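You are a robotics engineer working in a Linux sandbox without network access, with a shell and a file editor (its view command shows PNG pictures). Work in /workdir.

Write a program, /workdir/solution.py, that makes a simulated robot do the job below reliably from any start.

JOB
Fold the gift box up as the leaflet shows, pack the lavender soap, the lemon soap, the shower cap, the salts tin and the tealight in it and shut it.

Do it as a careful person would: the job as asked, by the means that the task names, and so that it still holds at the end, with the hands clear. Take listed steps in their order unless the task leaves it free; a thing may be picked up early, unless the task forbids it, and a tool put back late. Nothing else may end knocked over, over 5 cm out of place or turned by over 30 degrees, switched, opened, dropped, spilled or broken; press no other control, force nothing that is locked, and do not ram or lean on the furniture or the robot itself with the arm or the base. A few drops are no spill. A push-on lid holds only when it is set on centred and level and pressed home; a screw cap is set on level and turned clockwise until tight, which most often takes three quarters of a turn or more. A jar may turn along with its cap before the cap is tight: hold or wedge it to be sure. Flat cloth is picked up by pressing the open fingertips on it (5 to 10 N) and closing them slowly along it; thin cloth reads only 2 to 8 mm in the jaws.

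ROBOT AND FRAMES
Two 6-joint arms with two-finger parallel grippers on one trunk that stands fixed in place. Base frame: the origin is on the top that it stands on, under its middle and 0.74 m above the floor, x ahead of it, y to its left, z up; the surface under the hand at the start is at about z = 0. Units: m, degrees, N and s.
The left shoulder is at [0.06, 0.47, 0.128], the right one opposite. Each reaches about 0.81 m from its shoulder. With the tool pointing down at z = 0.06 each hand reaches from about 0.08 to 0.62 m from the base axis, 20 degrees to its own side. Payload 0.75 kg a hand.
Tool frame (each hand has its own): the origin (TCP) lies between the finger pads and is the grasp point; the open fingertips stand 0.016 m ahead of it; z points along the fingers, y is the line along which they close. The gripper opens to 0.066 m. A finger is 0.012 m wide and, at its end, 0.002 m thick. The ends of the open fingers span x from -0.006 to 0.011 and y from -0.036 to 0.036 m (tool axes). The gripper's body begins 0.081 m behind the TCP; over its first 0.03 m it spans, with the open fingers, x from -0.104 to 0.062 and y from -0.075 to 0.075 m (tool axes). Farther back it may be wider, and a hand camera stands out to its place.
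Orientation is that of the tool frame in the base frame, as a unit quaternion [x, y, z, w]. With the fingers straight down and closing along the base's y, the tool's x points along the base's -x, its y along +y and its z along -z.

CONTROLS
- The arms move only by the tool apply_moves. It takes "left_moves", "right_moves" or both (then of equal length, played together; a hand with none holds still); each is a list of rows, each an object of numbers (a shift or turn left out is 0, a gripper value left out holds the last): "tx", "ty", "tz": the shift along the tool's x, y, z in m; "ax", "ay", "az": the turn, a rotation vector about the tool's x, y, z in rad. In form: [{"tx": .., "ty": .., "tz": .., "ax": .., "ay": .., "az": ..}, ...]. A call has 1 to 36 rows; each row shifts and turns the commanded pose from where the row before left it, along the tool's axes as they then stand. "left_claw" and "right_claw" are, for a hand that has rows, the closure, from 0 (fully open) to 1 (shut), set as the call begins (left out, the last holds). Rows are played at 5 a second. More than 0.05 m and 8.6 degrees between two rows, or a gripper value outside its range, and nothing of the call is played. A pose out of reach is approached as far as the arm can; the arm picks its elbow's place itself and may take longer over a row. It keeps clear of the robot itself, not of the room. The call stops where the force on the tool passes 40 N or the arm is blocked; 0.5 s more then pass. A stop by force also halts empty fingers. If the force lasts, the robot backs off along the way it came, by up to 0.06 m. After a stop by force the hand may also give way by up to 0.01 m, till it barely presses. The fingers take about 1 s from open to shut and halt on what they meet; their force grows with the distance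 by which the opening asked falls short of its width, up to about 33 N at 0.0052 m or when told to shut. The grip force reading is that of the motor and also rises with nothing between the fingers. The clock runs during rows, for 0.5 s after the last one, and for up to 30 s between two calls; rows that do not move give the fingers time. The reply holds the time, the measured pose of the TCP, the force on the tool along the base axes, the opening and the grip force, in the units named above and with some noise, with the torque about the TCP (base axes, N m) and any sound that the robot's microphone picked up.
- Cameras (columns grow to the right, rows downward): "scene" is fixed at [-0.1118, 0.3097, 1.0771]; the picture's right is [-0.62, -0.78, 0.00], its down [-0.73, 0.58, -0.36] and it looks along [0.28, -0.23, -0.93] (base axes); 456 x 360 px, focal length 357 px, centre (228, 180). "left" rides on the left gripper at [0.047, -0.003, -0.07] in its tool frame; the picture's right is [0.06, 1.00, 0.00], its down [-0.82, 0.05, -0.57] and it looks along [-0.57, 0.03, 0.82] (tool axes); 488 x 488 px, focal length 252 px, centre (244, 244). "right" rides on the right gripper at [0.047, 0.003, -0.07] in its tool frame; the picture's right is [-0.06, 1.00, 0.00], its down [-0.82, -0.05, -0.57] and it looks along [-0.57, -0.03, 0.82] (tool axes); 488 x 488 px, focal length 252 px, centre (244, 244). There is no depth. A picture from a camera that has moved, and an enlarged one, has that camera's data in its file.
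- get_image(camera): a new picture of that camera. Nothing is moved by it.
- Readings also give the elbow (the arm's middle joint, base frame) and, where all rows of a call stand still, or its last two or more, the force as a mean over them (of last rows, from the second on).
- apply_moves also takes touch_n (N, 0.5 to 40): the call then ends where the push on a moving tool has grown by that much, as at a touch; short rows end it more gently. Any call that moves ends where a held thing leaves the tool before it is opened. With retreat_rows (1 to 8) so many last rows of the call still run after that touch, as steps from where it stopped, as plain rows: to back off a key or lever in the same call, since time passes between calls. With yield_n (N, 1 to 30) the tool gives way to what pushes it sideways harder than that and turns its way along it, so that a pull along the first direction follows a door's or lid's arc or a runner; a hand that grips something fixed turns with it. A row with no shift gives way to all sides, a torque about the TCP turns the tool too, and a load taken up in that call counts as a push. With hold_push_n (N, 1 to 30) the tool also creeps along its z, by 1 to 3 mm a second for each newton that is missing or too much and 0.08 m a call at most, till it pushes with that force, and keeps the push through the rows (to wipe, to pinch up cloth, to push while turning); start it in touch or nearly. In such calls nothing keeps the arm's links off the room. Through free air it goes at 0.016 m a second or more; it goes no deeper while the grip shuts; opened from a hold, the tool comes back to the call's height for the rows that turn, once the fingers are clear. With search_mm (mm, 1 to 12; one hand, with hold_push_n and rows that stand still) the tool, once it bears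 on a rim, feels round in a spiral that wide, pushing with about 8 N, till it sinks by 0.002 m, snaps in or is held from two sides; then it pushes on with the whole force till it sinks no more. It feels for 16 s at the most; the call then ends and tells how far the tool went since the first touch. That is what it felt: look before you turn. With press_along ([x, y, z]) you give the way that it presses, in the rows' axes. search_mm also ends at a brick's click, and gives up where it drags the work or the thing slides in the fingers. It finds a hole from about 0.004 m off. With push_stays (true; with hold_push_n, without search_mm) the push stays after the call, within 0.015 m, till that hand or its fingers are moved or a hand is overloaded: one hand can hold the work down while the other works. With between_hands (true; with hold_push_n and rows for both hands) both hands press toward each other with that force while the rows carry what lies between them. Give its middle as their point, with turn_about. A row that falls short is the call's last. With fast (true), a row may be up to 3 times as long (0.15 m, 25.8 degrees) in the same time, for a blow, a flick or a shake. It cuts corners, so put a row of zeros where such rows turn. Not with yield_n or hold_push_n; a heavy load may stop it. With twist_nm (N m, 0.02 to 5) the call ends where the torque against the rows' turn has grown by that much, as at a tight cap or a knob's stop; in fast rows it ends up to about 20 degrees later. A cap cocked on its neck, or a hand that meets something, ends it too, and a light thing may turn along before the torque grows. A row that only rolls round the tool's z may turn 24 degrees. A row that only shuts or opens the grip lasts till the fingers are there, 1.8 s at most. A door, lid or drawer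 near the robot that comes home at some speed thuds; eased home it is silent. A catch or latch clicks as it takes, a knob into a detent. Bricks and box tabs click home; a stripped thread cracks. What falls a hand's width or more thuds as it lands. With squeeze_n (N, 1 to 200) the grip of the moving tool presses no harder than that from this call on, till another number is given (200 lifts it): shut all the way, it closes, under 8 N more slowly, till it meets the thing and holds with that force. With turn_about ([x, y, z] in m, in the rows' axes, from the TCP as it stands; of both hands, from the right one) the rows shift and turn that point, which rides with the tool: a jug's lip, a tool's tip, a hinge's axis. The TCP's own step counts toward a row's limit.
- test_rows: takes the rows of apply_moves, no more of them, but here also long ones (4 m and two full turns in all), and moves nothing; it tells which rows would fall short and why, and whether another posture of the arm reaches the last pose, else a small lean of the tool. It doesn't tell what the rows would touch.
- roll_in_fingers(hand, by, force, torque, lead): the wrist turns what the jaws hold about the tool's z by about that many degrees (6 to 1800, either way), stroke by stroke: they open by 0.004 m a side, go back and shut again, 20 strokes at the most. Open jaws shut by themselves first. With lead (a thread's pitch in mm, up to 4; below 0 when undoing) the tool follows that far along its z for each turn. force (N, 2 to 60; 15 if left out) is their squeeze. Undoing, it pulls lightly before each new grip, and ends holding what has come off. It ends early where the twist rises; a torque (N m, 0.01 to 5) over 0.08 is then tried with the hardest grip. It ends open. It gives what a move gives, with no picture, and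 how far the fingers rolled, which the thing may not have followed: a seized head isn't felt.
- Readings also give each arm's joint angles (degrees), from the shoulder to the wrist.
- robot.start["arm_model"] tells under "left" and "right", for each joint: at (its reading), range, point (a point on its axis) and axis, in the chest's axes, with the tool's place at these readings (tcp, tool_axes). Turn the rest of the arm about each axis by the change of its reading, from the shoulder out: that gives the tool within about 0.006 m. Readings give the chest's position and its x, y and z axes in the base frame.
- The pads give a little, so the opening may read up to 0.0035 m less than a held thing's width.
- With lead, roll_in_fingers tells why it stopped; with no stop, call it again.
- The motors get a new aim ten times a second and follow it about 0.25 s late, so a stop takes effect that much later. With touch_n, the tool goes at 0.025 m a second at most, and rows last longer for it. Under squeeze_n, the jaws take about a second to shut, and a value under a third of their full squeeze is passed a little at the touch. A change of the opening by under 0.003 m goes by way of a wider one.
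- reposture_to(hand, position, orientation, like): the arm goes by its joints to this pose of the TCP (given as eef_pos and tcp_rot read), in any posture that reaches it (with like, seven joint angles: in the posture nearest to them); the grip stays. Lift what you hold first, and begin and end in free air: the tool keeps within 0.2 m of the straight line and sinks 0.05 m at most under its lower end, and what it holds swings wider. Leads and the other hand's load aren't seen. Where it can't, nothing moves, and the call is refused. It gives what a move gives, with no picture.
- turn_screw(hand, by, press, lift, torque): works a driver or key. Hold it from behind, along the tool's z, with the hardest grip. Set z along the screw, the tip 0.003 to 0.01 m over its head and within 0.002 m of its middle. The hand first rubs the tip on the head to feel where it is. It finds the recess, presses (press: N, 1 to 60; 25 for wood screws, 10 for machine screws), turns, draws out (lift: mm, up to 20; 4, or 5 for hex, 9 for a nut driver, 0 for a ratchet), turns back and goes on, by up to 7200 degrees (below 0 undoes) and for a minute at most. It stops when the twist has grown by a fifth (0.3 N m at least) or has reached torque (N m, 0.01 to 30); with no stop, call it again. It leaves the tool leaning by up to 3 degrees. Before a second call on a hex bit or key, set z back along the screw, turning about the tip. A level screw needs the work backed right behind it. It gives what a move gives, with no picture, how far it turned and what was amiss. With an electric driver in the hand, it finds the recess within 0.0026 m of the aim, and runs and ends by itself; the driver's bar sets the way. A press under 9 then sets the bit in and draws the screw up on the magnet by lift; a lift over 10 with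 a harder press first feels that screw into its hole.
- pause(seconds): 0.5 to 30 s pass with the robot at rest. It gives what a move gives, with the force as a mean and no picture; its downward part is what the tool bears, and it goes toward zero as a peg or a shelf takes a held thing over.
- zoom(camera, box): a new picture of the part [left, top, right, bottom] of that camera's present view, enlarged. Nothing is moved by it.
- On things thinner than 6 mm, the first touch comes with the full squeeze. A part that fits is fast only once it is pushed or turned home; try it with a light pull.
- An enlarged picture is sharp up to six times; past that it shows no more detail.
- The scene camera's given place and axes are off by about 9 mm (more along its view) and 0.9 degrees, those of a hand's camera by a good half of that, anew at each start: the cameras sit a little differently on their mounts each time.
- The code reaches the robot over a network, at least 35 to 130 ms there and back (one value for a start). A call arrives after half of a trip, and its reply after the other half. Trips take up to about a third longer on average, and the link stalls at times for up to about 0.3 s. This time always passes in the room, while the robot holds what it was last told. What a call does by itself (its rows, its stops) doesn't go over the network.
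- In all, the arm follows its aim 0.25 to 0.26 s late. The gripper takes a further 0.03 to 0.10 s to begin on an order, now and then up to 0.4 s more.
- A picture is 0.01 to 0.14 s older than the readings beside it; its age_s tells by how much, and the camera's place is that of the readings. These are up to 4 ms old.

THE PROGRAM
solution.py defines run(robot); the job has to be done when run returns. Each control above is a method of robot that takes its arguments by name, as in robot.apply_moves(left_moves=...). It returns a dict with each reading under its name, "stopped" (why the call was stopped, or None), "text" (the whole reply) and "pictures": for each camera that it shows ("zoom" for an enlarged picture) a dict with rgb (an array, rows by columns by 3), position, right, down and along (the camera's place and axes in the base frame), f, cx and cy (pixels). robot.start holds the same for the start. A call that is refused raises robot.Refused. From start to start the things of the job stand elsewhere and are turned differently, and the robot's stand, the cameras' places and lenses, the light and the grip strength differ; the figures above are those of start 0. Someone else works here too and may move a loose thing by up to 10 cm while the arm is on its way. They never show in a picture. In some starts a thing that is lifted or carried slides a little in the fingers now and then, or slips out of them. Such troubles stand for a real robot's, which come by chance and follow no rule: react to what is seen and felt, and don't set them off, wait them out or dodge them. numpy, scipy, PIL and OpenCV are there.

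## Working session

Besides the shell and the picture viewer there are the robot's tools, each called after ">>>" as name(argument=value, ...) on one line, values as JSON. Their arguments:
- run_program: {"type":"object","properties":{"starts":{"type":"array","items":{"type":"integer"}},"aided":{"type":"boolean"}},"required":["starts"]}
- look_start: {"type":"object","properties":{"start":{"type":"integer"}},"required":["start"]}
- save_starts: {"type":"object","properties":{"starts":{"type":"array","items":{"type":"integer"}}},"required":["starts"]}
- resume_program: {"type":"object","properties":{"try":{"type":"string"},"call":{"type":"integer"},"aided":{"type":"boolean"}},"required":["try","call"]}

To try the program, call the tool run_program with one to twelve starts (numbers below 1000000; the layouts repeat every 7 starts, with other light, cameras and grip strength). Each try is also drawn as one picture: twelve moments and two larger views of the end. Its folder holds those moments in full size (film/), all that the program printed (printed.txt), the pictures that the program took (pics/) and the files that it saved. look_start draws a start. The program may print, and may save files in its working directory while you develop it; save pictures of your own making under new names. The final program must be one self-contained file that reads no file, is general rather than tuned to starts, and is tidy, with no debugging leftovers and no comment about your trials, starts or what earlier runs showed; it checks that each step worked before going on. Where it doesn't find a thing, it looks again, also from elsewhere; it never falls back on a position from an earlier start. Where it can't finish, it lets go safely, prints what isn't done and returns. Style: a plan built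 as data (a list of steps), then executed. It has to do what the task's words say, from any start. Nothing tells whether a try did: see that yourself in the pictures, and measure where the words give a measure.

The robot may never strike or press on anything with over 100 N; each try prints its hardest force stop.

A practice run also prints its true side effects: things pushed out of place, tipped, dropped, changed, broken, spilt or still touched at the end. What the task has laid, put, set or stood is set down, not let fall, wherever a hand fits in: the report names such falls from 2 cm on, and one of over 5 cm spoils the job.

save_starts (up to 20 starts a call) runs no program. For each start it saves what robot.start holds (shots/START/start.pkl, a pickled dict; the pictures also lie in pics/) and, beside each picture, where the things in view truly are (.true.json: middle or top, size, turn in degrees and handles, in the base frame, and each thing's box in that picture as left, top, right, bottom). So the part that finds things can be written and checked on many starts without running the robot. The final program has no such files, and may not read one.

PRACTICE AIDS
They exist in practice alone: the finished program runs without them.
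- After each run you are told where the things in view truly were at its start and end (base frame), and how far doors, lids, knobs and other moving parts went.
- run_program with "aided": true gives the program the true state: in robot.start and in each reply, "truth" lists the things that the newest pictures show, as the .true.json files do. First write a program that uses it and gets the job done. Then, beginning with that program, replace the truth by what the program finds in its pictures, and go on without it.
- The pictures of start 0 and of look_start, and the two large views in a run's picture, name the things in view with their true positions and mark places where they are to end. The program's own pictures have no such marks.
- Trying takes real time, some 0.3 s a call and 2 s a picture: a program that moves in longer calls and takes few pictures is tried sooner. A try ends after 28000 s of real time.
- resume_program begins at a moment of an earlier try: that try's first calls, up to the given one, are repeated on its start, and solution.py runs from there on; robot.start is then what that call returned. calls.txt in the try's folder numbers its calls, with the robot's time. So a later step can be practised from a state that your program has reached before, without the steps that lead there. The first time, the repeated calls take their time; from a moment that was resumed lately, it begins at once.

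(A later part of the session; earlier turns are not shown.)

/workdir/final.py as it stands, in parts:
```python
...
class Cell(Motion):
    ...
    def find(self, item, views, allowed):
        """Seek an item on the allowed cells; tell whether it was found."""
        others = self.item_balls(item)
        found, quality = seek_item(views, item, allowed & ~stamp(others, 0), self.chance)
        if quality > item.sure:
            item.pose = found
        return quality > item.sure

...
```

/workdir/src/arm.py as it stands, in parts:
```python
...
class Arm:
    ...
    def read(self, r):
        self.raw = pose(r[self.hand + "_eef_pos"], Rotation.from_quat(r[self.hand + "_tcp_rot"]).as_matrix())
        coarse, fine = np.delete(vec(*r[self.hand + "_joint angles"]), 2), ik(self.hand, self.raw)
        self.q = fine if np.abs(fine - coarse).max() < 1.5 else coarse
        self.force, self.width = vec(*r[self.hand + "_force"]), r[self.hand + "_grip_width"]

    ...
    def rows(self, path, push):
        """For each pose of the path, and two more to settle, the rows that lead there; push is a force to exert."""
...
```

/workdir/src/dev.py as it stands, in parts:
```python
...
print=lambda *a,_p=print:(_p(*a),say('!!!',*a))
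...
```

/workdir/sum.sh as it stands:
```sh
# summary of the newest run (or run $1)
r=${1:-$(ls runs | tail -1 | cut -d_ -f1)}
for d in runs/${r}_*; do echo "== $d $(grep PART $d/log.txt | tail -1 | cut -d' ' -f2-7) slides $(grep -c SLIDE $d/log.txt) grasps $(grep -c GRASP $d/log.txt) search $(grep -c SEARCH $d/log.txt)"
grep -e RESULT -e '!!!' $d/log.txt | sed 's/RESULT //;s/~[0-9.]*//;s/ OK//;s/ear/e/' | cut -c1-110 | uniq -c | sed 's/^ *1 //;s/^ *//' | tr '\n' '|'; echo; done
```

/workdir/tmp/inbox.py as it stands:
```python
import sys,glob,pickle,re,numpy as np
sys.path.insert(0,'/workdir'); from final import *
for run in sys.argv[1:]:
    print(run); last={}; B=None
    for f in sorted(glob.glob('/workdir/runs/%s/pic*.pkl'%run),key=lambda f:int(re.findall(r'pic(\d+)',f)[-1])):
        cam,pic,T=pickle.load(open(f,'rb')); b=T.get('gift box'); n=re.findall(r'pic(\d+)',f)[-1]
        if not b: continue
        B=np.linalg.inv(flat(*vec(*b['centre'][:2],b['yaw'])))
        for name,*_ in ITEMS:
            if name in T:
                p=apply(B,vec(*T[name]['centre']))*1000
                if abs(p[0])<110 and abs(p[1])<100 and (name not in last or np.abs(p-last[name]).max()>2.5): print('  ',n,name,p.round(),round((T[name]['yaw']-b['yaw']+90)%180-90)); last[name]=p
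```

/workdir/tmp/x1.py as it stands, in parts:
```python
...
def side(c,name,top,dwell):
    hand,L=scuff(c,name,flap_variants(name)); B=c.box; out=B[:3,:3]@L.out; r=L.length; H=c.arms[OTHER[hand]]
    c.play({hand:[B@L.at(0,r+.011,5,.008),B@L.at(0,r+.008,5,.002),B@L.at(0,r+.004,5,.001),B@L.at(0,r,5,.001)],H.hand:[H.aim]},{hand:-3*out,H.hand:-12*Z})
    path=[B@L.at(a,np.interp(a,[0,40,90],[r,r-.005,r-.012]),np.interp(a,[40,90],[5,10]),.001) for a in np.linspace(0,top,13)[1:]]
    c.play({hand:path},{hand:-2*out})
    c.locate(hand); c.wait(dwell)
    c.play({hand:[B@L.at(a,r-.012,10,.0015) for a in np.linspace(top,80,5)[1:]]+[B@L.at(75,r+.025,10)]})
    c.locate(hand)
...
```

```bash
cd /workdir; sh sum.sh; python3 tmp/inbox.py 085_start13 085_start15 085_start17; n=$(grep -n "PART front" runs/085_start19/log.txt | head -1 | cut -d: -f1); tail -n +$n runs/085_start19/log.txt | head -120 | cut -c1-150
```

```text
== runs/085_start13 lid tuck_lid 472 t1071 real1310 left slides 6 grasps 9 search 1
side+ 86.4 87.2|side- 88.6 88.1|front e+ 87.3 87.3|back e+ 87.5 87.6|back e- 88.6 88.6|front e- 86.4 87.1|front 50.2 50.5 top=45(45.4) inner=4(4.3)|front 94.6 89.5 top=81(80.6) inner=99(98.5)|flap 68.1 66.3|wing+ 90.3 90.4|wing- 91.4 90.3|!!! pack the five items: stopped in row 8 (left hand): the held thing left the tool; the commanded pose is now|back 21.6 0.1 lid=0(-0.9)|lid 30.8 28.9 back=45(90.5)|lid 89.9 93.6 back=90(87.7) back=90(87.7)|!!! The box is folded, packed and shut.|
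== runs/085_start15 lid tuck_lid 493 t1098 real1390 left slides 12 grasps 7 search 0
side+ 85.8 86.5|side- 90.5 90.8|front e+ 87.3 87.1|back e+ 87.9 87.2|front e- 86.6 87.5|back e- 87.4 87.5|front 50.6 50.5 top=46(47.3) inner=5(4.5)|front 90.2 89.5 top=81(80.7) inner=99(98.4)|flap 69.3 67.8|wing- 93.2 92.0|wing+ 93.4 93.3|back 20.7 0.0 lid=-1(0.0)|lid 26.6 29.0 back=48(45.9)|lid 91.7 92.7 back=88(87.7) back=88(87.7)|!!! The box is folded, packed and shut.|
== runs/085_start17 lid tuck_lid 575 t1267 real1531 left slides 6 grasps 7 search 1
side+ 87.4 87.9|side- 86.8 87.7|front e- 87.8 87.9|back e- 87.9 87.9|back e+ 88.9 88.2|front e+ 87.6 87.3|!!! stand the front wall up and roll it over: the lemon soap is not in the fingers|front 50.7 50.6 top=46(45.0) inner=5(7.5)|front 90.3 89.6 top=81(80.1) inner=99(99.0)|flap 66.2 64.1|wing- 1.6 0.2 NOT DONE|wing- 1.4 0.1 NOT DONE|wing- 95.0 94.5|wing+ 87.3 86.5|back 20.7 0.0 lid=1(-0.8)|lid 28.0 29.5 back=47(21.1)|lid 91.4 92.7 back=88(87.6) back=88(87.6)|!!! The box is folded, packed and shut.|
== runs/085_start19 front roll_front 550 t1406 real1726 left slides 12 grasps 6 search 0
side- 85.6 84.7|side+ 90.6 90.7|front e- 88.5 88.3|back e- 87.2 87.0|front e+ 87.7 88.0|back e+ 88.6 87.9|front 50.8 50.8 top=48(17.8) inner=9(46.6)|front 49.1 51.5 top=52(34.1) inner=54(70.4) NOT DONE|front 49.9 51.5 top=46(34.2) inner=59(71.0) NOT DONE|front 52.0 51.7 top=55(34.3) inner=49(71.3) NOT DONE|front 48.2 51.5 top=54(34.4) inner=55(71.8) NOT DONE|front 49.7 51.7 top=55(34.4) inner=52(72.1) NOT DONE|front 48.9 51.6 top=54(34.4) inner=54(72.3) NOT DONE|front 49.4 51.6 top=57(34.4) inner=51(72.5) NOT DONE|front 49.9 51.7 top=55(34.4) inner=53(72.6) NOT DONE|front 48.7 51.8 top=56(34.4) inner=53(72.7) NOT DONE|!!! Stopped (it did not work in 8 more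 tries). Not done: stand the front wall up and roll it over; fold the li|
085_start13
   330 lavender soap [-39.  39.  82.] -90
   335 lavender soap [-40.  43.  13.] -90
   371 lavender soap [-37.  44.  13.] -88
   382 shower cap [-34. -31.  87.] 0
   387 shower cap [-38. -30.  12.] 0
   396 lemon soap [47. 39. 77.] 89
   401 lemon soap [46. 42. 13.] 89
   409 salts tin [ 41. -30.  88.] -57
   415 salts tin [ 39. -30.  13.] -57
   423 tealight [ 2. 44. 84.] 2
   428 lavender soap [-44.  48.  13.] 88
   428 tealight [-2. 43. 12.] -3
   459 salts tin [ 35. -36.  13.] -57
085_start15
   345 lavender soap [-45.  41.  83.] -90
   350 lavender soap [-45.  42.  13.] 89
   367 shower cap [-41. -33.  90.] 1
   373 shower cap [-39. -31.  12.] 0
   381 salts tin [ 35. -29.  87.] 78
   386 salts tin [ 38. -27.  13.] 78
   397 lavender soap [-46.  45.  13.] 89
   397 salts tin [ 37. -23.  13.] 78
   400 shower cap [-42. -29.  12.] -2
   418 lemon soap [50. 43. 84.] -90
   423 lemon soap [47. 42. 13.] -90
   431 tealight [-3. 44. 83.] -9
   436 tealight [ 1. 45. 12.] -9
   454 lavender soap [-46.  48.  13.] 88
   454 salts tin [ 52. -27.  13.] 73
   480 salts tin [ 47. -34.  13.] 75
085_start17
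   463 salts tin [ 33. -32.  72.] -49
   468 salts tin [ 37. -31.  13.] -49
   486 lavender soap [-43.  42.  80.] -89
   491 lavender soap [-46.  42.  13.] -90
   499 lemon soap [43. 42. 89.] -90
   504 lemon soap [45. 42. 13.] 89
   512 shower cap [-38. -32.  80.] 0
   517 shower cap [-39. -31.  12.] 0
   525 tealight [-2. 43. 83.] 76
   530 tealight [ 2. 44. 12.] 78
   562 salts tin [ 37. -36.  13.] -49
PART front ear- tuck_ear 105 t270 real374 left box 116 151 151 e(1 0 -0.5)
  106 r t272 at -67 117 2 err -2.2 2.1 -0.9 F -1 1 9 w0.1    
  107 r t273 at -67 116 2 err -1.9 1.1 -1 F -3 3 16 w0.1    
  108 l t276 at -97 -130 38 err 0.9 1.5 0.6 F -2 2 -1 w36.4    
  109 l t277 at -97 -131 38 err 0.5 1.2 0.8 F 2 -1 2 w2.2    
  110 l t282 at -84 -53 38 err -0.9 -3.5 1.1 F 1 -5 0 w2.2    
  112 l t289 at -61 -91 38 err -1.3 -1 0.7 F -2 2 -2 w2.1    
  113 l t290 at -59 -90 37 err 0.7 -0.2 -0.4 F 1 0 -1 w25.9    
  114 l t292 at -60 -88 77 err 0.3 1.5 0.3 F -1 1 0 w25.9    
 * 115 left x1 0.78 box 117 152 150 e(1 0 -0.8) 1s
RESULT front ear- 88.5~0.5 88.3 OK
 * 116 scene x1 0.97 box 117 151 150 e(1 -1 -0.9) 1s
  117 r t297 at -64 115 38 err 0.8 -0.1 -0.2 F 0 1 -2 w0.1    
  118 r t299 at -107 136 71 err 1.3 -0.4 -1.2 F 1 -3 -1 w35.7    
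  120 l t312 at 19 -61 39 err -0.9 -1 -0.4 F -1 1 0 w0.0    
 * 121 right x1 0.92 box 119 151 150 e(3 -1 -0.9) 0s
PART back ear- tuck_ear 121 t312 real434 right box 119 151 150 e(3 -1 -0.9)
  122 l t314 at 20 -61 3 err -0.2 -0.8 -0.9 F 1 1 4 w0.0    
  123 l t315 at 20 -61 3 err -0.4 -1 -1 F -2 4 7 w0.0    
  124 r t318 at -96 135 38 err 0.7 -1.2 1.2 F 1 0 0 w35.7    
  125 r t319 at -96 135 37 err 0.2 -0.4 0 F 1 -5 -1 w1.6    
  126 r t324 at -89 42 38 err 2.2 0.1 0.8 F 1 -2 0 w1.7    
  128 r t334 at -53 91 37 err 2.7 0.7 0.3 F 4 -7 2 w1.6    
  129 r t336 at -58 91 37 err -1.5 0.8 -0.3 F -1 3 -2 w25.8    
  130 r t338 at -56 89 79 err 0.1 -1 2.4 F 3 -6 1 w25.8    
 * 131 right x1 0.93 box 119 153 150 e(4 0 -0.3) 1s
RESULT back ear- 87.2~0.5 87.0 OK
 * 132 scene x1 0.99 box 117 152 150 e(2 -1 -0.4) 1s
  133 l t346 at 18 -60 40 err -0.5 0.8 0.3 F -2 1 -1 w0.0    
GRASP lavender soap right to 330 -310
  134 r t353 at -196 329 64 err 0.8 0.1 -1.4 F 0 -1 -1 w65.6    
 * sees True 0.95 lav(0 -2 0 0)
  136 r t355 at -201 329 34 err -0.5 0.6 -1.3 F 0 1 0 w65.6    
  137 r t357 at -201 328 5 err -1 -0.2 0 F 1 0 0 w65.6    
  138 r t360 at -201 329 5 err -0.3 0.6 0 F -1 -1 0 w41.2    
  139 r t364 at -416 289 72 err 1.2 -2 2.1 F 0 0 0 w41.2    
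 * 141 right x2 0.99 box 117 153 150 e(2 -1 -0.3) 1s
 * sees True 1.00 lav(1 0 1 -1)
  142 r t368 at -415 294 21 err 1.8 0.9 0 F 0 3 -1 w41.2    
  143 r t370 at -415 294 7 err 1.7 0.9 1.7 F 3 4 12 w41.2    
  144 r t371 at -417 290 6 err 0 -3 0.3 F 0 0 0 w52.4    
  145 r t373 at -416 293 71 err 0.8 0 0.6 F -1 0 -1 w52.4    
 * sees True 0.91 lav(0 -1 0 -1)
GRASP salts tin right to 410 -290
  147 r t378 at -200 189 66 err -0.6 0.3 0.6 F 1 2 0 w65.9    
 * sees True 0.98 sal(2 -2 0 0)
  149 r t380 at -202 189 34 err -0.5 0.7 -0.7 F -1 -1 0 w65.9    
  150 r t382 at -203 190 5 err -0.8 1.1 0.1 F -1 0 0 w65.9    
  151 r t384 at -201 188 5 err 0.8 -0.8 0.4 F 0 -1 0 w48.8    
  152 r t388 at -474 236 71 err 1 -0.3 0.5 F -1 0 0 w48.8    
 * 154 right x2 0.98 box 117 153 150 e(2 -1 -0.3) 1s
 * sees True 1.00 sal(0 -1 3 0)
  155 r t392 at -477 235 20 err 0.2 0 -0.5 F 0 0 0 w48.8    
  156 r t393 at -477 235 8 err 0.5 0.3 2.7 F 0 1 10 w48.8    
  157 r t395 at -477 233 7 err 0.3 -1.9 0.9 F 2 3 -2 w59.9    
  158 r t397 at -477 234 71 err -0.1 -0.9 0.5 F -1 -1 -1 w59.9    
 * sees True 0.87 sal(1 -1 0 0)
  162 l t417 at -1 1 41 err -1.3 1 2.6 F 1 -1 1 w0.0    
  164 r t429 at -58 269 35 err -2.4 -0.8 -3.3 F 0 2 0 w0.2    
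 * 166 left x2 0.98 box 117 153 150 e(2 -1 -0.3) 2s
  167 l t433 at 0 1 3 err -0.3 0.8 -0.2 F 0 1 11 w0.0    
  167 r t433 at -58 272 1 err -3.3 1.8 -2.3 F -2 3 7 w0.2    
  168 l t434 at 0 1 3 err -0.2 0.7 -0.2 F -3 4 11 w0.0    
  168 r t434 at -58 272 1 err -3.2 1.8 -2.3 F 0 0 8 w0.2    
SLIDE to 92 125 158
  169 l t438 at 3 8 3 err 0.9 2.3 0 F -2 -2 4 w0.0    
  169 r t438 at -67 273 1 err -8.2 -1.3 -2 F -3 -7 18 w0.2    
 * 170 scene x1 0.98 box 106 129 155 e(1 -1 -0.8) 1s
SLIDE to 92 125 158
  171 l t441 at 13 13 3 err 0 1.8 0.4 F -3 -4 7 w0.0    
  171 r t441 at -56 279 1 err -1.6 1.5 -2.1 F 2 -6 8 w0.2    
  172 l t443 at 12 12 40 err -0.8 1.4 1.6 F 1 0 -2 w0.0    
  172 r t443 at -55 278 36 err -0.8 0.6 -2.5 F 0 0 -1 w0.2    
 * 174 left x2 0.98 box 93 124 156 e(2 -1 -1.0) 2s
  175 l t452 at 125 -127 71 err 0 0.9 -1.1 F -2 2 -2 w36.0    
  176 r t460 at -64 61 41 err 0.9 0.6 3.2 F 0 0 1 w0.2    
 * 177 left x1 0.95 box 93 123 156 e(2 -2 -0.9) 1s
PART front ear+ tuck_ear 177 t460 real632 left box 93 123 156 e(2 -2 -0.9)
  178 r t462 at -65 62 2 err 0.2 1.5 -1.5 F -1 3 6 w0.2    
  179 r t464 at -65 62 2 err 0.1 1.5 -1.5 F 1 1 7 w0.2    
  180 l t467 at 93 -132 37 err -0.3 0 -0.1 F 1 -1 0 w35.8    
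  181 l t468 at 94 -132 37 err 0.5 0.3 0 F 1 1 0 w1.7    
  182 l t473 at 83 -51 38 err -0.1 -1.8 0.8 F 1 -4 -2 w1.7    
  184 l t480 at 60 -90 37 err 0.2 0 0.1 F 0 3 -1 w1.7    
  185 l t481 at 60 -90 38 err -0.3 0.2 0.9 F -1 2 0 w25.7    
  186 l t483 at 61 -90 78 err 0.7 0.5 0.7 F 0 0 -3 w25.7    
 * 187 left x1 0.76 box 92 123 156 e(1 -1 -0.7) 1s
RESULT front ear+ 87.7~0.5 88.0 OK
 * 188 scene x1 0.97 box 92 123 157 e(1 -1 -0.4) 0s
  189 r t489 at -65 60 39 err 0.4 -0.3 0.9 F 1 -2 0 w0.2    
  190 r t494 at -56 231 39 err -1 0.9 -0.4 F 0 1 0 w0.2    
  192 l t503 at -56 1 42 err -1.2 0.4 3.6 F 3 -3 -1 w0.0    
 * 193 left x1 0.74 box 93 123 157 e(2 -1 -0.3) 0s
  194 l t505 at -54 -1 3 err 0.6 -1.5 -0.3 F 1 0 0 w0.0    
  194 r t505 at -58 232 2 err -2.5 1.5 -2.7 F -1 3 3 w0.2    
  195 l t506 at -54 -2 3 err 0.9 -1.4 -0.4 F -1 -2 12 w0.0    
  195 r t506 at -58 232 2 err -2.8 1.7 -2.6 F 0 -1 3 w0.2    
SLIDE to 92 175 161
  196 l t510 at -50 -11 2 err 1.8 -3.4 -0.7 F -1 4 11 w0.0    
  196 r t510 at -55 219 3 err 0.4 -3 -2.2 F 1 2 4 w0.2    
 * 197 scene x1 0.97 box 93 171 160 e(2 -1 -0.2) 0s
SLIDE to 92 225 165
  198 l t514 at -48 -17 2 err 2.4 -3.2 -0.9 F -1 4 13 w0.0    
  198 r t514 at -62 213 2 err -3 -3 -2.5 F -2 7 8 w0.2    
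 * 199 scene x1 0.97 box 93 219 164 e(2 -1 -0.4) 0s
  200 l t517 at -50 -11 38 err -0.3 0.4 -0.1 F 1 1 0 w0.0    
  200 r t517 at -62 217 38 err -0.6 -1.4 -1.5 F -1 -5 0 w0.2    
 * 201 left x1 0.71 box 92 221 164 e(1 -1 -0.2) 0s
  203 l t528 at 122 129 71 err -2.4 0.6 -1.1 F 0 -1 -1 w36.3    
  204 r t531 at -65 114 42 err 0 -0.6 1.8 F 0 5 0 w0.2    
 * 205 left x1 0.94 box 94 221 164 e(3 -1 -0.3) 0s
PART back ear+ tuck_ear 205 t531 real730 left box 94 221 164 e(3 -1 -0.3)
  206 r t533 at -65 117 2 err 0.5 2.2 -2.6 F 0 0 6 w0.2    
  207 r t534 at -65 117 2 err 0.3 2.2 -2.7 F 1 -3 13 w0.2    
  208 l t537 at 92 132 37 err -1 0.5 0.5 F 0 3 0 w36.3    
  209 l t539 at 93 133 37 err -0.5 0.8 0.4 F 1 4 0 w2.0    
  210 l t544 at 91 45 38 err -2 -0.7 0.5 F 0 3 1 w2.0    
  212 l t554 at 56 90 38 err -3.7 0.2 0.9 F -3 -1 0 w2.0    
  213 l t555 at 60 89 38 err -0.2 -0.7 0.6 F 0 1 1 w25.6    
  214 l t557 at 60 90 77 err 0.1 -0.1 0.2 F -1 2 0 w25.6    
```

```bash
cd /workdir; n=$(grep -n "PART front stand" runs/085_start19/log.txt | head -1 | cut -d: -f1); tail -n +$n runs/085_start19/log.txt | head -75 | cut -c1-150; echo; n=$(grep -n "PART front stand" runs/085_start15/log.txt | head -1 | cut -d: -f1); tail -n +$n runs/085_start15/log.txt | head -55 | cut -c1-150
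```

```text
PART front stand_front 288 t721 real996 left box 177 53 171 e(1 -1 0.0)
  289 r t724 at -23 57 4 err -1.3 1.5 -2.7 F -1 2 2 w0.1    
  290 r t725 at -23 57 4 err -1.2 1.7 -2.7 F 0 -3 3 w0.1    
  291 l t727 at -22 -178 2 err 2.1 -1.7 -0.9 F 1 -2 6 w66.0    
  292 l t729 at -23 -169 2 err 0.8 0.6 -0.5 F 3 -10 0 w66.0    
  292 r t729 at -23 57 3 err -1.3 1.7 -3 F -1 6 17 w0.1    
  293 l t730 at -23 -169 2 err 0.8 0.7 -0.6 F 1 -7 -1 w66.0    
  294 l t732 at -23 -169 4 err 0.7 0.8 -1.9 F 2 -9 -3 w66.0    
  295 l t733 at -23 -169 6 err 0.7 0.9 -0.6 F 2 -9 -2 w66.0    
  296 l t734 at -23 -169 7 err 0.6 0.7 -0.4 F -2 -4 -2 w66.0    
  297 l t736 at -23 -179 6 err 1 1 -1.1 F -1 2 -2 w66.0    
  298 l t738 at -22 -178 2 err 1.5 -1.5 -1 F 1 -2 9 w66.0    
  299 l t740 at -21 -170 2 err 2.3 -0.7 -0.9 F 6 -14 6 w66.0    
  299 r t740 at -23 55 3 err -0.7 0.2 -3 F 0 5 18 w0.1    
  300 l t741 at -22 -170 2 err 1.9 -0.5 -0.8 F 2 -15 0 w66.1    
  301 l t744 at -24 -160 39 err -0.4 0.3 2.1 F 2 -14 4 w66.0    
 * 302 left x1 0.87 box 177 54 170 e(1 -1 -0.6) top=12~5(17.0) inner=25~6(20.2) 1s
  303 l t747 at -24 -177 29 err 0.3 0.3 -1.1 F 2 -2 0 w66.0    
  303 r t747 at -24 57 3 err -1.1 1.3 -2.9 F -2 -1 10 w0.1    
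  304 l t750 at -23 -168 15 err 0.5 -0.6 -0.2 F 3 -7 1 w66.0    
  305 l t752 at -24 -136 66 err 0.2 -0.2 -3.3 F -1 -3 -2 w66.0    
  306 l t754 at -26 -62 87 err -1.7 -1.4 0.5 F 2 -5 -1 w66.0    
  307 l t757 at -25 -36 69 err -1.4 -1 7.8 F 3 -8 14 w66.0    
  307 r t757 at -24 57 3 err -1.1 1.5 -3.1 F -1 4 14 w0.1    
  308 l t758 at -26 -35 67 err -3.3 -0.5 13 F 2 -8 17 w66.0    
  309 l t760 at -26 -32 62 err -4.9 2.7 11.6 F -1 -3 13 w65.7    
  311 l t767 at -25 -155 117 err -1.3 0.2 -1.9 F -2 1 0 w66.2    
  311 r t767 at -24 56 3 err -1 0.8 -3 F -2 2 11 w0.1    
 * 312 left x1 0.94 box 177 54 170 e(0 -1 -0.6) top=48~4(17.8) inner=9~5(46.6) 2s
RESULT front 50.8~1.4 50.8 top=48(17.8) inner=9(46.6) OK
 * 313 scene x1 0.94 box 178 52 171 e(1 -3 -0.4) top=48~4(17.8) inner=10~5(46.6) 0s
  314 r t771 at -21 51 40 err 0.5 -2.4 -1 F 0 -2 -1 w0.1    
  315 l t774 at -25 -183 123 err -1 -0.8 -2.2 F -2 1 0 w56.0    
 * 316 left x1 0.95 box 177 52 170 e(1 -1 -0.6) top=47~4(17.8) inner=12~5(46.6) 0s
PART front roll_front 316 t774 real1045 left box 177 52 170 e(1 -1 -0.6)
  317 r t776 at -24 55 4 err -1.7 0.5 -2.7 F 0 2 5 w0.1    
  318 r t778 at -23 56 4 err -1.2 1 -2.7 F -1 -5 8 w0.1    
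  319 l t780 at -25 -166 55 err -0.7 2.1 0.4 F -1 1 1 w56.0    
  320 l t782 at -24 -110 52 err 0.2 0.9 2.4 F 1 -2 2 w56.0    
  320 r t782 at -23 56 3 err -1.1 1 -3.1 F -1 -1 13 w0.1    
  321 l t784 at -24 -70 50 err -0.1 -0.1 1.9 F 0 -2 1 w55.9    
  322 l t786 at -25 -72 53 err -0.7 0.6 3.1 F 0 -3 1 w46.6    
  323 l t788 at -25 -72 47 err -0.9 1.1 4 F 1 -3 2 w40.3    
  324 l t789 at -26 -75 41 err -2.2 1.2 6.5 F 0 -1 5 w35.8    
  325 l t791 at -28 -76 30 err -3.8 1.9 22.4 F 4 -12 25 w31.4    
  326 l t792 at -29 -80 24 err -4.5 3.7 15.9 F 4 -10 26 w23.7    
  327 l t794 at -29 -88 19 err -4.7 1.5 10.7 F -2 -4 10 w8.3    
  328 l t799 at -29 -88 15 err -4.7 1.3 7.2 F -3 1 8 w8.3    
  329 l t804 at -28 -88 12 err -4.1 1.3 4.3 F -4 2 2 w8.3    
  330 l t808 at -27 -88 11 err -2.4 1.1 3.4 F -3 3 0 w8.3    
  331 l t813 at -26 -88 11 err -1.9 1 3.1 F -1 3 1 w8.3    
  332 l t817 at -26 -88 11 err -2.2 0.9 2.7 F -1 1 0 w8.3    
  333 l t822 at -26 -88 11 err -2.1 0.8 2.8 F -1 3 -1 w8.3    
  334 l t824 at -26 -88 12 err -2 1.5 2.9 F 1 1 -1 w26.5    
  335 l t826 at -26 -89 83 err -2.2 0.2 3.4 F 0 1 -1 w26.0    
 * 336 left x1 0.90 box 175 54 171 e(1 0 -0.0) front=52~1(51.8) top=53~2(34.2) inner=50~2(70.5) 1s
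PEEK front
  337 r t829 at -24 54 41 err 0.3 -2.6 -0.5 F 1 -3 -1 w0.1    
  338 l t833 at -63 -433 256 err -3.6 -3.3 -6.4 F -1 0 0 w26.0    
  339 r t838 at -59 -51 156 err 0.1 -1.5 3.9 F -1 -2 0 w65.9    
 * 340 right x1 0.90 box 175 52 171 e(1 0 0.2) top=52~5(34.1) inner=54~4(70.4) 1s
RESULT front 49.1~1.9 51.5 top=52(34.1) inner=54(70.4) NOT DONE
 * 341 scene x1 0.97 box 175 49 171 e(1 -3 0.3) top=52~5(34.1) inner=54~4(70.4) 0s
  342 l t843 at -23 -183 126 err 0.5 -0.2 1.5 F 1 0 1 w55.9    
  343 r t848 at -22 56 39 err -0.5 1.3 -2.4 F -1 0 0 w0.0    
 * 344 left x1 0.95 box 175 49 171 e(1 -3 0.0) top=50~4(34.1) inner=56~4(70.4) 0s
PART front roll_front 344 t848 real1120 left box 175 49 171 e(1 -3 0.0)
  345 r t851 at -24 59 3 err -1.5 4 -3.5 F -1 2 4 w0.0    
  346 r t852 at -22 58 3 err -0.2 2.6 -3.3 F -1 -2 6 w0.1    
  347 l t854 at -26 -165 60 err -2.1 2.4 5 F -1 0 0 w55.9    
  348 l t856 at -24 -108 54 err -0.2 2.3 4.6 F 0 1 1 w55.9    
  348 r t856 at -22 58 3 err -0.2 2.9 -3.4 F 0 -1 11 w0.1    
  349 l t859 at -24 -71 52 err -0.3 -1 3.9 F 2 -6 1 w56.7    
  350 l t860 at -23 -74 54 err 0.6 -1.8 3.9 F 2 -4 -2 w46.9    
  351 l t862 at -24 -73 47 err 0 0.2 4.7 F 1 -6 -3 w40.2    

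PART front stand_front 176 t431 real626 right box 221 -154 -7 e(0 -1 -0.2)
  177 l t432 at 21 56 1 err -1.2 1.4 -2.8 F 0 0 4 w0.0    
  178 l t434 at 21 56 1 err -1.4 1.4 -2.9 F 1 -1 10 w0.0    
  179 r t436 at 24 -178 3 err 0.2 -1.2 -0.4 F -1 0 8 w65.8    
  180 r t438 at 26 -170 3 err 2.1 -0.9 0.1 F -1 -13 -1 w65.9    
  180 l t438 at 21 57 1 err -1.2 1.5 -3.1 F 1 5 22 w0.0    
  181 r t439 at 26 -171 3 err 1.9 -0.9 0.2 F 3 -11 -1 w65.9    
  182 r t440 at 26 -170 6 err 1.7 -0.7 0.2 F 1 -11 -4 w65.9    
  183 r t441 at 26 -170 6 err 1.8 -0.8 0.1 F 4 -4 -1 w65.9    
  184 r t443 at 24 -180 6 err 0.4 0.8 0.6 F 1 1 -1 w65.9    
  185 r t445 at 23 -178 3 err -0.4 -0.9 -0.4 F 0 1 1 w65.9    
  186 r t447 at 25 -170 3 err 0.9 -0.5 -0.2 F -3 -11 0 w66.0    
  186 l t447 at 21 57 1 err -1.3 1.8 -2.9 F 0 5 21 w0.0    
  187 r t448 at 25 -170 3 err 0.7 -0.1 0.3 F -1 -14 -2 w66.0    
  188 r t451 at 25 -159 40 err 1.5 1.4 3.1 F 0 -11 2 w66.0    
 * 189 right x1 0.88 box 220 -155 -7 e(-1 -2 -0.9) 1s
  190 r t454 at 25 -177 32 err 0.9 0.7 1.8 F -1 -2 -1 w65.6    
  190 l t454 at 22 58 1 err -1 2.4 -2.9 F 0 0 12 w0.0    
  191 r t457 at 28 -169 17 err 3.8 -1.4 1.1 F 0 -12 1 w65.9    
  192 r t459 at 24 -135 69 err -0.2 1.1 -0.4 F 0 -2 -2 w65.9    
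  193 r t461 at 25 -61 88 err 0.9 0.1 1.5 F 1 -2 2 w65.8    
  194 r t463 at 25 -33 65 err 0.5 2 3.1 F 2 -3 5 w65.6    
  194 l t463 at 22 58 1 err -0.8 2.2 -3 F 0 6 21 w0.0    
  195 r t465 at 25 -34 62 err 1 3.5 3.9 F 2 2 6 w65.4    
  197 r t472 at 22 -155 120 err -1.7 0.7 0.6 F 2 1 1 w65.8    
  197 l t472 at 22 57 1 err -0.8 2 -3 F -1 0 11 w0.0    
 * 198 right x1 0.92 box 220 -154 -7 e(-1 -1 0.0) inner=5~5(4.5) 2s
RESULT front 50.6~1.6 50.5 top=46(47.3) inner=5(4.5) OK
 * 199 scene x1 0.96 box 221 -155 -7 e(0 -2 0.1) 0s
  200 l t476 at 22 56 37 err 0.2 0.1 -1.7 F 0 2 -1 w0.0    
  201 r t478 at 23 -181 126 err -0.7 1.6 1.4 F 1 1 -1 w55.8    
 * 202 right x1 0.93 box 221 -152 -7 e(1 -1 -1.0) 0s
PART front roll_front 202 t478 real697 right box 221 -152 -7 e(1 -1 -1.0)
  203 l t480 at 22 55 1 err -0.3 0.4 -2.9 F 0 1 7 w0.0    
  204 l t481 at 22 56 1 err -0.5 0.7 -2.9 F 3 -6 11 w0.0    
  205 r t483 at 26 -166 56 err 1.5 1.5 1.3 F 0 0 1 w55.8    
  206 r t485 at 27 -110 52 err 2.9 0.6 2.6 F -2 -2 2 w55.8    
  206 l t485 at 21 56 1 err -0.5 0.9 -3 F 1 -2 15 w0.0    
  207 r t487 at 27 -71 49 err 2.4 -1.4 1.6 F -1 -7 3 w55.9    
  208 r t489 at 26 -73 51 err 2 -0.8 1.7 F 0 -2 0 w45.8    
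  209 r t491 at 26 -74 45 err 1.9 -0.6 2.1 F 0 -4 2 w39.9    
  210 r t493 at 27 -76 38 err 2.5 -0.3 4.2 F -2 -4 5 w35.2    
  212 l t497 at 21 57 1 err -1.3 2.4 -2.8 F 0 4 9 w0.0    
  212 r t497 at 23 -79 9 err -1.1 -0.2 1.1 F -2 -6 0 w30.4    
  212 r t497 at 23 -79 9 err -1.1 -0.2 1.1 F -2 -6 0 w30.4    
  213 r t499 at 23 -83 10 err -0.5 1.5 1.9 F 0 1 -1 w20.4    
  214 r t500 at 23 -88 11 err -0.6 0.9 2.8 F 1 0 -1 w8.2    
  215 r t505 at 23 -89 9 err -1.1 0.2 1.1 F -1 -1 -2 w8.4  CLICKCLICK  
  216 r t507 at 23 -89 9 err -1.2 0.9 0.4 F -1 -1 -2 w26.3    
  217 r t509 at 23 -88 82 err -1.2 1.6 2.2 F 0 1 -2 w26.3    
 * 218 right x1 0.86 box 218 -152 -7 e(-1 -1 0.0) 0s
RESULT front 90.2~1.4 89.5 top=81(80.7) inner=99(98.4) OK
STEP fold the lid's wings and flap up 218
 * 219 scene x1 0.97 box 220 -153 -7 e(1 -2 0.3) 0s
  220 l t512 at 22 53 47 err -1.6 -2.2 7.8 F 0 0 -1 w0.0    
```

```bash
cd /workdir; cat > tmp/t13.py <<'E'
import re,glob,numpy as np,sys
for f in sorted(glob.glob('runs/0[78]*/log.txt')):
    L=open(f).read().split('\n'); S={}
    for i,l in enumerate(L):
        m=re.match(r'RESULT (side.|front ear.) \S+ (\S+)',l)
        if m: S[m[1]]=m[2]
        if l.startswith('PART front stand'):
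            h=l.split()[6][0]; rows=[]
            for m in L[i+1:i+90]:
                if m.startswith('RESULT') or m.startswith('PART'): break
                p=m.split()
                if len(p)>14 and p[1]==h and p[3]=='at': rows.append(p)
            k=[j for j,p in enumerate(rows) if -70<float(p[5])<-55 and float(p[6])>80]
            if not k: continue
            k=k[-1]
            print(f[5:-8],h,rows[k][4],*[S.get(x) for x in ('side+','side-','front ear+','front ear-')],'|',*['%s,%s F%s,%s'%(p[9],p[10],p[13],p[14]) for p in rows[k-2:k+2]],'|',m[13:])
E
python3 tmp/t13.py
```

```text
082_start1 r 25 None None None None | -0.3,1 F-5,0 0.8,0.5 F-3,-1 -0.3,0.3 F-4,-1 0.8,1.5 F-2,6 | 50.9~1.6 None top=45(None) inner=3(None) OK
082_start4 r 2 None None None None | -1.8,0.2 F-9,2 0.3,0.3 F-2,-2 -0.3,1.1 F-4,-1 -0.2,1.9 F-4,7 | 50.3~1.5 None top=44(None) inner=5(None) OK
082_start6 r 0 None None None None | 0.5,2.5 F-2,0 1.1,1 F-1,-2 0,0 F-2,0 0.5,-0.8 F1,1 | -1.9~1.8 None top=24(None) inner=-21(None) NOT DONE
082_start6 r 4 None None None None | -3.2,0 F-9,0 -1.5,-0.1 F-3,-1 -2.3,-0.7 F-3,-2 1,1.7 F-1,6 | 50.8~1.8 None top=48(None) inner=5(None) OK
083_start0 l -26 90.7 83.9 88.6 87.0 | 0.8,0.3 F-4,0 0,0.2 F-3,0 0.2,1.8 F-4,-2 0.7,7.9 F-7,7 | 49.5~2.0 49.4 top=50(46.0) inner=13(18.7) OK
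083_start3 r 24 88.2 88.2 87.9 87.8 | -1,-0.7 F-17,11 1.8,-2 F-2,0 -0.5,-0.1 F-5,-1 1.4,2.5 F-2,6 | 50.9~1.6 50.8 top=48(46.3) inner=8(10.5) OK
083_start5 l -24 93.5 83.7 87.8 87.4 | 0.1,0.6 F-3,-1 0,1.7 F-3,-1 -0.3,2.4 F-4,-1 0,7.2 F-6,8 | 51.1~1.5 51.3 top=47(38.9) inner=9(18.5) OK
084_start12 l -27 92.5 84.6 88.0 88.7 | 2.1,3 F-1,-2 0.5,1.6 F-2,-2 -0.1,2.8 F-2,1 0.2,7.2 F-7,9 | 51.2~1.6 51.3 top=48(37.4) inner=9(22.7) OK
084_start14 l -26 92.5 83.6 88.1 88.1 | 2.7,3.2 F-2,1 1.1,-0.6 F-2,-2 1.5,0.9 F-2,0 1.3,8.9 F-6,12 | 50.7~1.9 51.4 top=45(31.4) inner=6(22.3) OK
084_start8 r 25 86.8 89.3 87.7 88.0 | -0.2,2.2 F-5,-1 0.9,0.5 F-2,-4 0.1,0.8 F-3,0 1.9,1.9 F-1,8 | 50.5~1.5 50.0 top=47(46.0) inner=4(6.6) OK
084_start9 l -23 97.8 84.5 87.1 87.8 | -4.2,1.7 F-11,1 2.3,3.9 F0,-2 2.4,2.8 F-1,-1 1.7,1.9 F1,0 | -2.4~1.3 -0.0 top=25(4.5) inner=-18(0.6) NOT DONE
084_start9 l -27 97.8 84.5 87.1 87.8 | -4.4,0 F-9,0 -1.1,-0.6 F-3,-2 0.2,0.6 F-1,0 -1.3,4.1 F-5,11 | 50.2~1.4 51.3 top=48(44.3) inner=8(10.9) OK
085_start13 r 2 87.2 88.1 87.3 87.1 | -0.5,-1 F-6,1 -1.6,-1.1 F-5,0 -1.8,-0.2 F-2,2 0,2.5 F-4,7 | 50.2~1.9 50.5 top=45(45.4) inner=4(4.3) OK
085_start15 r 25 86.5 90.8 87.1 87.5 | -1.4,1.1 F-12,1 1.1,-0.4 F-2,-2 0.1,1.5 F-2,2 2,3.1 F-3,5 | 50.6~1.6 50.5 top=46(47.3) inner=5(4.5) OK
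085_start17 r -24 87.9 87.7 87.3 87.9 | 3,-0.5 F-3,0 1.1,-0.5 F-4,-1 -0.2,2.6 F-3,0 2.5,4.3 F-1,7 | 50.7~1.9 50.6 top=46(45.0) inner=5(7.5) OK
085_start19 l -26 90.7 84.7 88.0 88.3 | -0.6,-0.2 F-7,1 -0.2,-3.3 F-3,-2 -1.4,0.5 F-5,-1 -1,7.8 F-8,14 | 50.8~1.4 50.8 top=48(17.8) inner=9(46.6) OK
```

```bash
cd /workdir; cat > tmp/t14.py <<'E'
import re,glob,numpy as np,sys
for f in sorted(glob.glob('runs/08[3-9]*/log.txt')):
    L=open(f).read().split('\n')
    for i,l in enumerate(L):
        if l.startswith('PART '+sys.argv[1]):
            h=l.split()[6][0]; rows=[]; s=1 if '+' in l.split()[1] else -1
            for m in L[i+1:i+90]:
                if m.startswith('RESULT') or m.startswith('PART'): break
                p=m.split()
                if len(p)>14 and p[1]==h and p[3]=='at': rows.append(p)
            k=[j for j,p in enumerate(rows) if float(p[15][1:])<35]
            if len(k)<2: continue
            p=rows[k[1]]
            print(f[5:-8],l.split()[1],h,'at',s*float(p[4]),p[5],p[6],'err out %.1f z %s'%(s*float(p[8]),p[10]),'F',s*float(p[12]),p[14],p[15],'|',m[13:24],l[l.find('box'):])
E
python3 tmp/t14.py side
```

```text
083_start0 side- r at 59.0 67 37 err out 6.5 z 13.5 F 5.0 8 w26.0 | 82.9~0.7 83 box 62 173 178 e(8 -1 0.8)
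083_start0 side+ l at 59.0 37 31 err out 6.3 z 7.7 F 9.0 19 w26.0 | 90.7~0.3 90 box 94 198 173 e(4 -2 0.8)
083_start2 side- r at 56.0 31 34 err out 4.2 z 11 F 6.0 7 w26.1 | 83.4~0.5 83 box 99 194 151 e(0 2 1.0)
083_start2 side+ l at 97.0 37 36 err out 42.1 z 14.1 F 1.0 -3 w26.4 | 20.9~1.0 20 box 100 196 151 e(2 2 0.4)
083_start2 side+ l at 54.0 39 28 err out 1.4 z 4.6 F 5.0 8 w25.7 | 80.6~0.4 81 box 133 198 159 e(1 3 0.4)
083_start2 side+ l at 54.0 2 30 err out 1.7 z 6.5 F 9.0 14 w26.4 | 92.3~0.3 93 box 143 194 163 e(1 3 0.8)
083_start3 side+ r at 56.0 1 32 err out 3.9 z 9.5 F 8.0 16 w26.1 | 87.5~0.4 88 box 178 -138 -25 e(8 -2 -0.6)
083_start3 side- r at 57.0 -37 31 err out 5.0 z 7.7 F 7.0 16 w26.0 | 86.9~0.5 88 box 177 -138 -25 e(7 -1 -0.6)
083_start5 side- r at 59.0 67 34 err out 6.3 z 10.9 F 8.0 5 w26.9 | 83.1~1.3 83 box 126 205 151 e(2 -3 -0.5)
083_start5 side+ l at 55.0 2 27 err out 2.3 z 4.1 F 12.0 13 w27.0 | 93.1~0.4 93 box 119 156 150 e(0 -1 -0.6)
084_start12 side- r at 61.0 65 32 err out 9.0 z 9 F 8.0 7 w26.3 | 84.2~0.6 84 box 129 205 151 e(5 -3 -0.5)
084_start12 side+ l at 55.0 0 29 err out 2.4 z 5.5 F 14.0 15 w26.5 | 92.4~0.4 92 box 129 146 150 e(2 -4 -0.1)
084_start14 side- r at 63.0 38 31 err out 10.4 z 7.1 F 6.0 9 w26.2 | 83.6~0.8 83 box 61 174 177 e(7 0 0.2)
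084_start14 side+ l at 55.0 -39 27 err out 2.8 z 3.7 F 9.0 17 w25.9 | 92.4~0.4 92 box 75 193 174 e(3 -3 -0.1)
084_start8 side+ r at 61.0 67 32 err out 8.0 z 8.6 F 6.0 14 w26.1 | 86.2~0.4 86 box 149 -224 3 e(-2 -2 -0.6)
084_start8 side- r at 56.0 2 30 err out 4.0 z 6.9 F 9.0 16 w26.1 | 88.9~0.7 89 box 189 -176 -6 e(1 0 -1.1)
084_start9 side- r at 56.0 65 35 err out 3.6 z 11.9 F 4.0 8 w26.4 | 84.2~1.9 84 box 111 210 157 e(2 1 0.9)
084_start9 side+ l at 68.0 74 22 err out 15.4 z -0.9 F 20.0 0 w28.8 | 22.0~1.2 23 box 110 211 157 e(2 3 0.6)
084_start9 side+ l at 62.0 74 23 err out 9.5 z -0.2 F 14.0 0 w28.3 | 23.2~1.0 23 box 133 217 168 e(1 4 1.0)
084_start9 side+ l at 64.0 34 23 err out 11.7 z -0.2 F 20.0 0 w29.0 | 31.6~1.2 32 box 167 235 -180 e(4 4 0.3)
084_start9 side+ l at 53.0 36 27 err out 0.5 z 4.4 F 5.0 14 w25.8 | 97.2~0.4 97 box 162 250 -171 e(1 3 0.3)
085_start13 side+ r at 56.0 -2 33 err out 3.5 z 10.1 F 5.0 14 w25.5 | 86.4~0.4 87 box 172 -203 3 e(4 -1 0.7)
085_start13 side- r at 56.0 3 32 err out 3.6 z 8.8 F 8.0 13 w26.0 | 88.6~1.0 88 box 192 -176 -6 e(4 -2 0.6)
085_start15 side+ r at 59.0 66 31 err out 5.9 z 7.8 F 3.0 14 w25.5 | 85.8~0.4 86 box 150 -223 3 e(-1 -1 -0.6)
085_start15 side- r at 56.0 1 30 err out 3.6 z 7 F 9.0 17 w26.2 | 90.5~1.0 90 box 186 -178 -6 e(-1 -3 -0.8)
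085_start17 side+ r at 58.0 -3 31 err out 5.6 z 7.9 F 7.0 12 w26.4 | 87.4~0.3 87 box 182 -148 -25 e(8 -1 -0.3)
085_start17 side- r at 56.0 -37 29 err out 3.5 z 5.6 F 5.0 13 w25.6 | 86.8~0.5 87 box 181 -148 -25 e(7 0 -0.2)
085_start19 side- r at 58.0 66 33 err out 6.0 z 10.1 F 9.0 6 w26.7 | 85.6~1.9 84 box 126 205 150 e(2 -3 -0.6)
085_start19 side+ l at 54.0 1 30 err out 1.7 z 6.4 F 11.0 13 w26.6 | 90.6~0.4 90 box 116 151 150 e(2 -2 -0.7)
```

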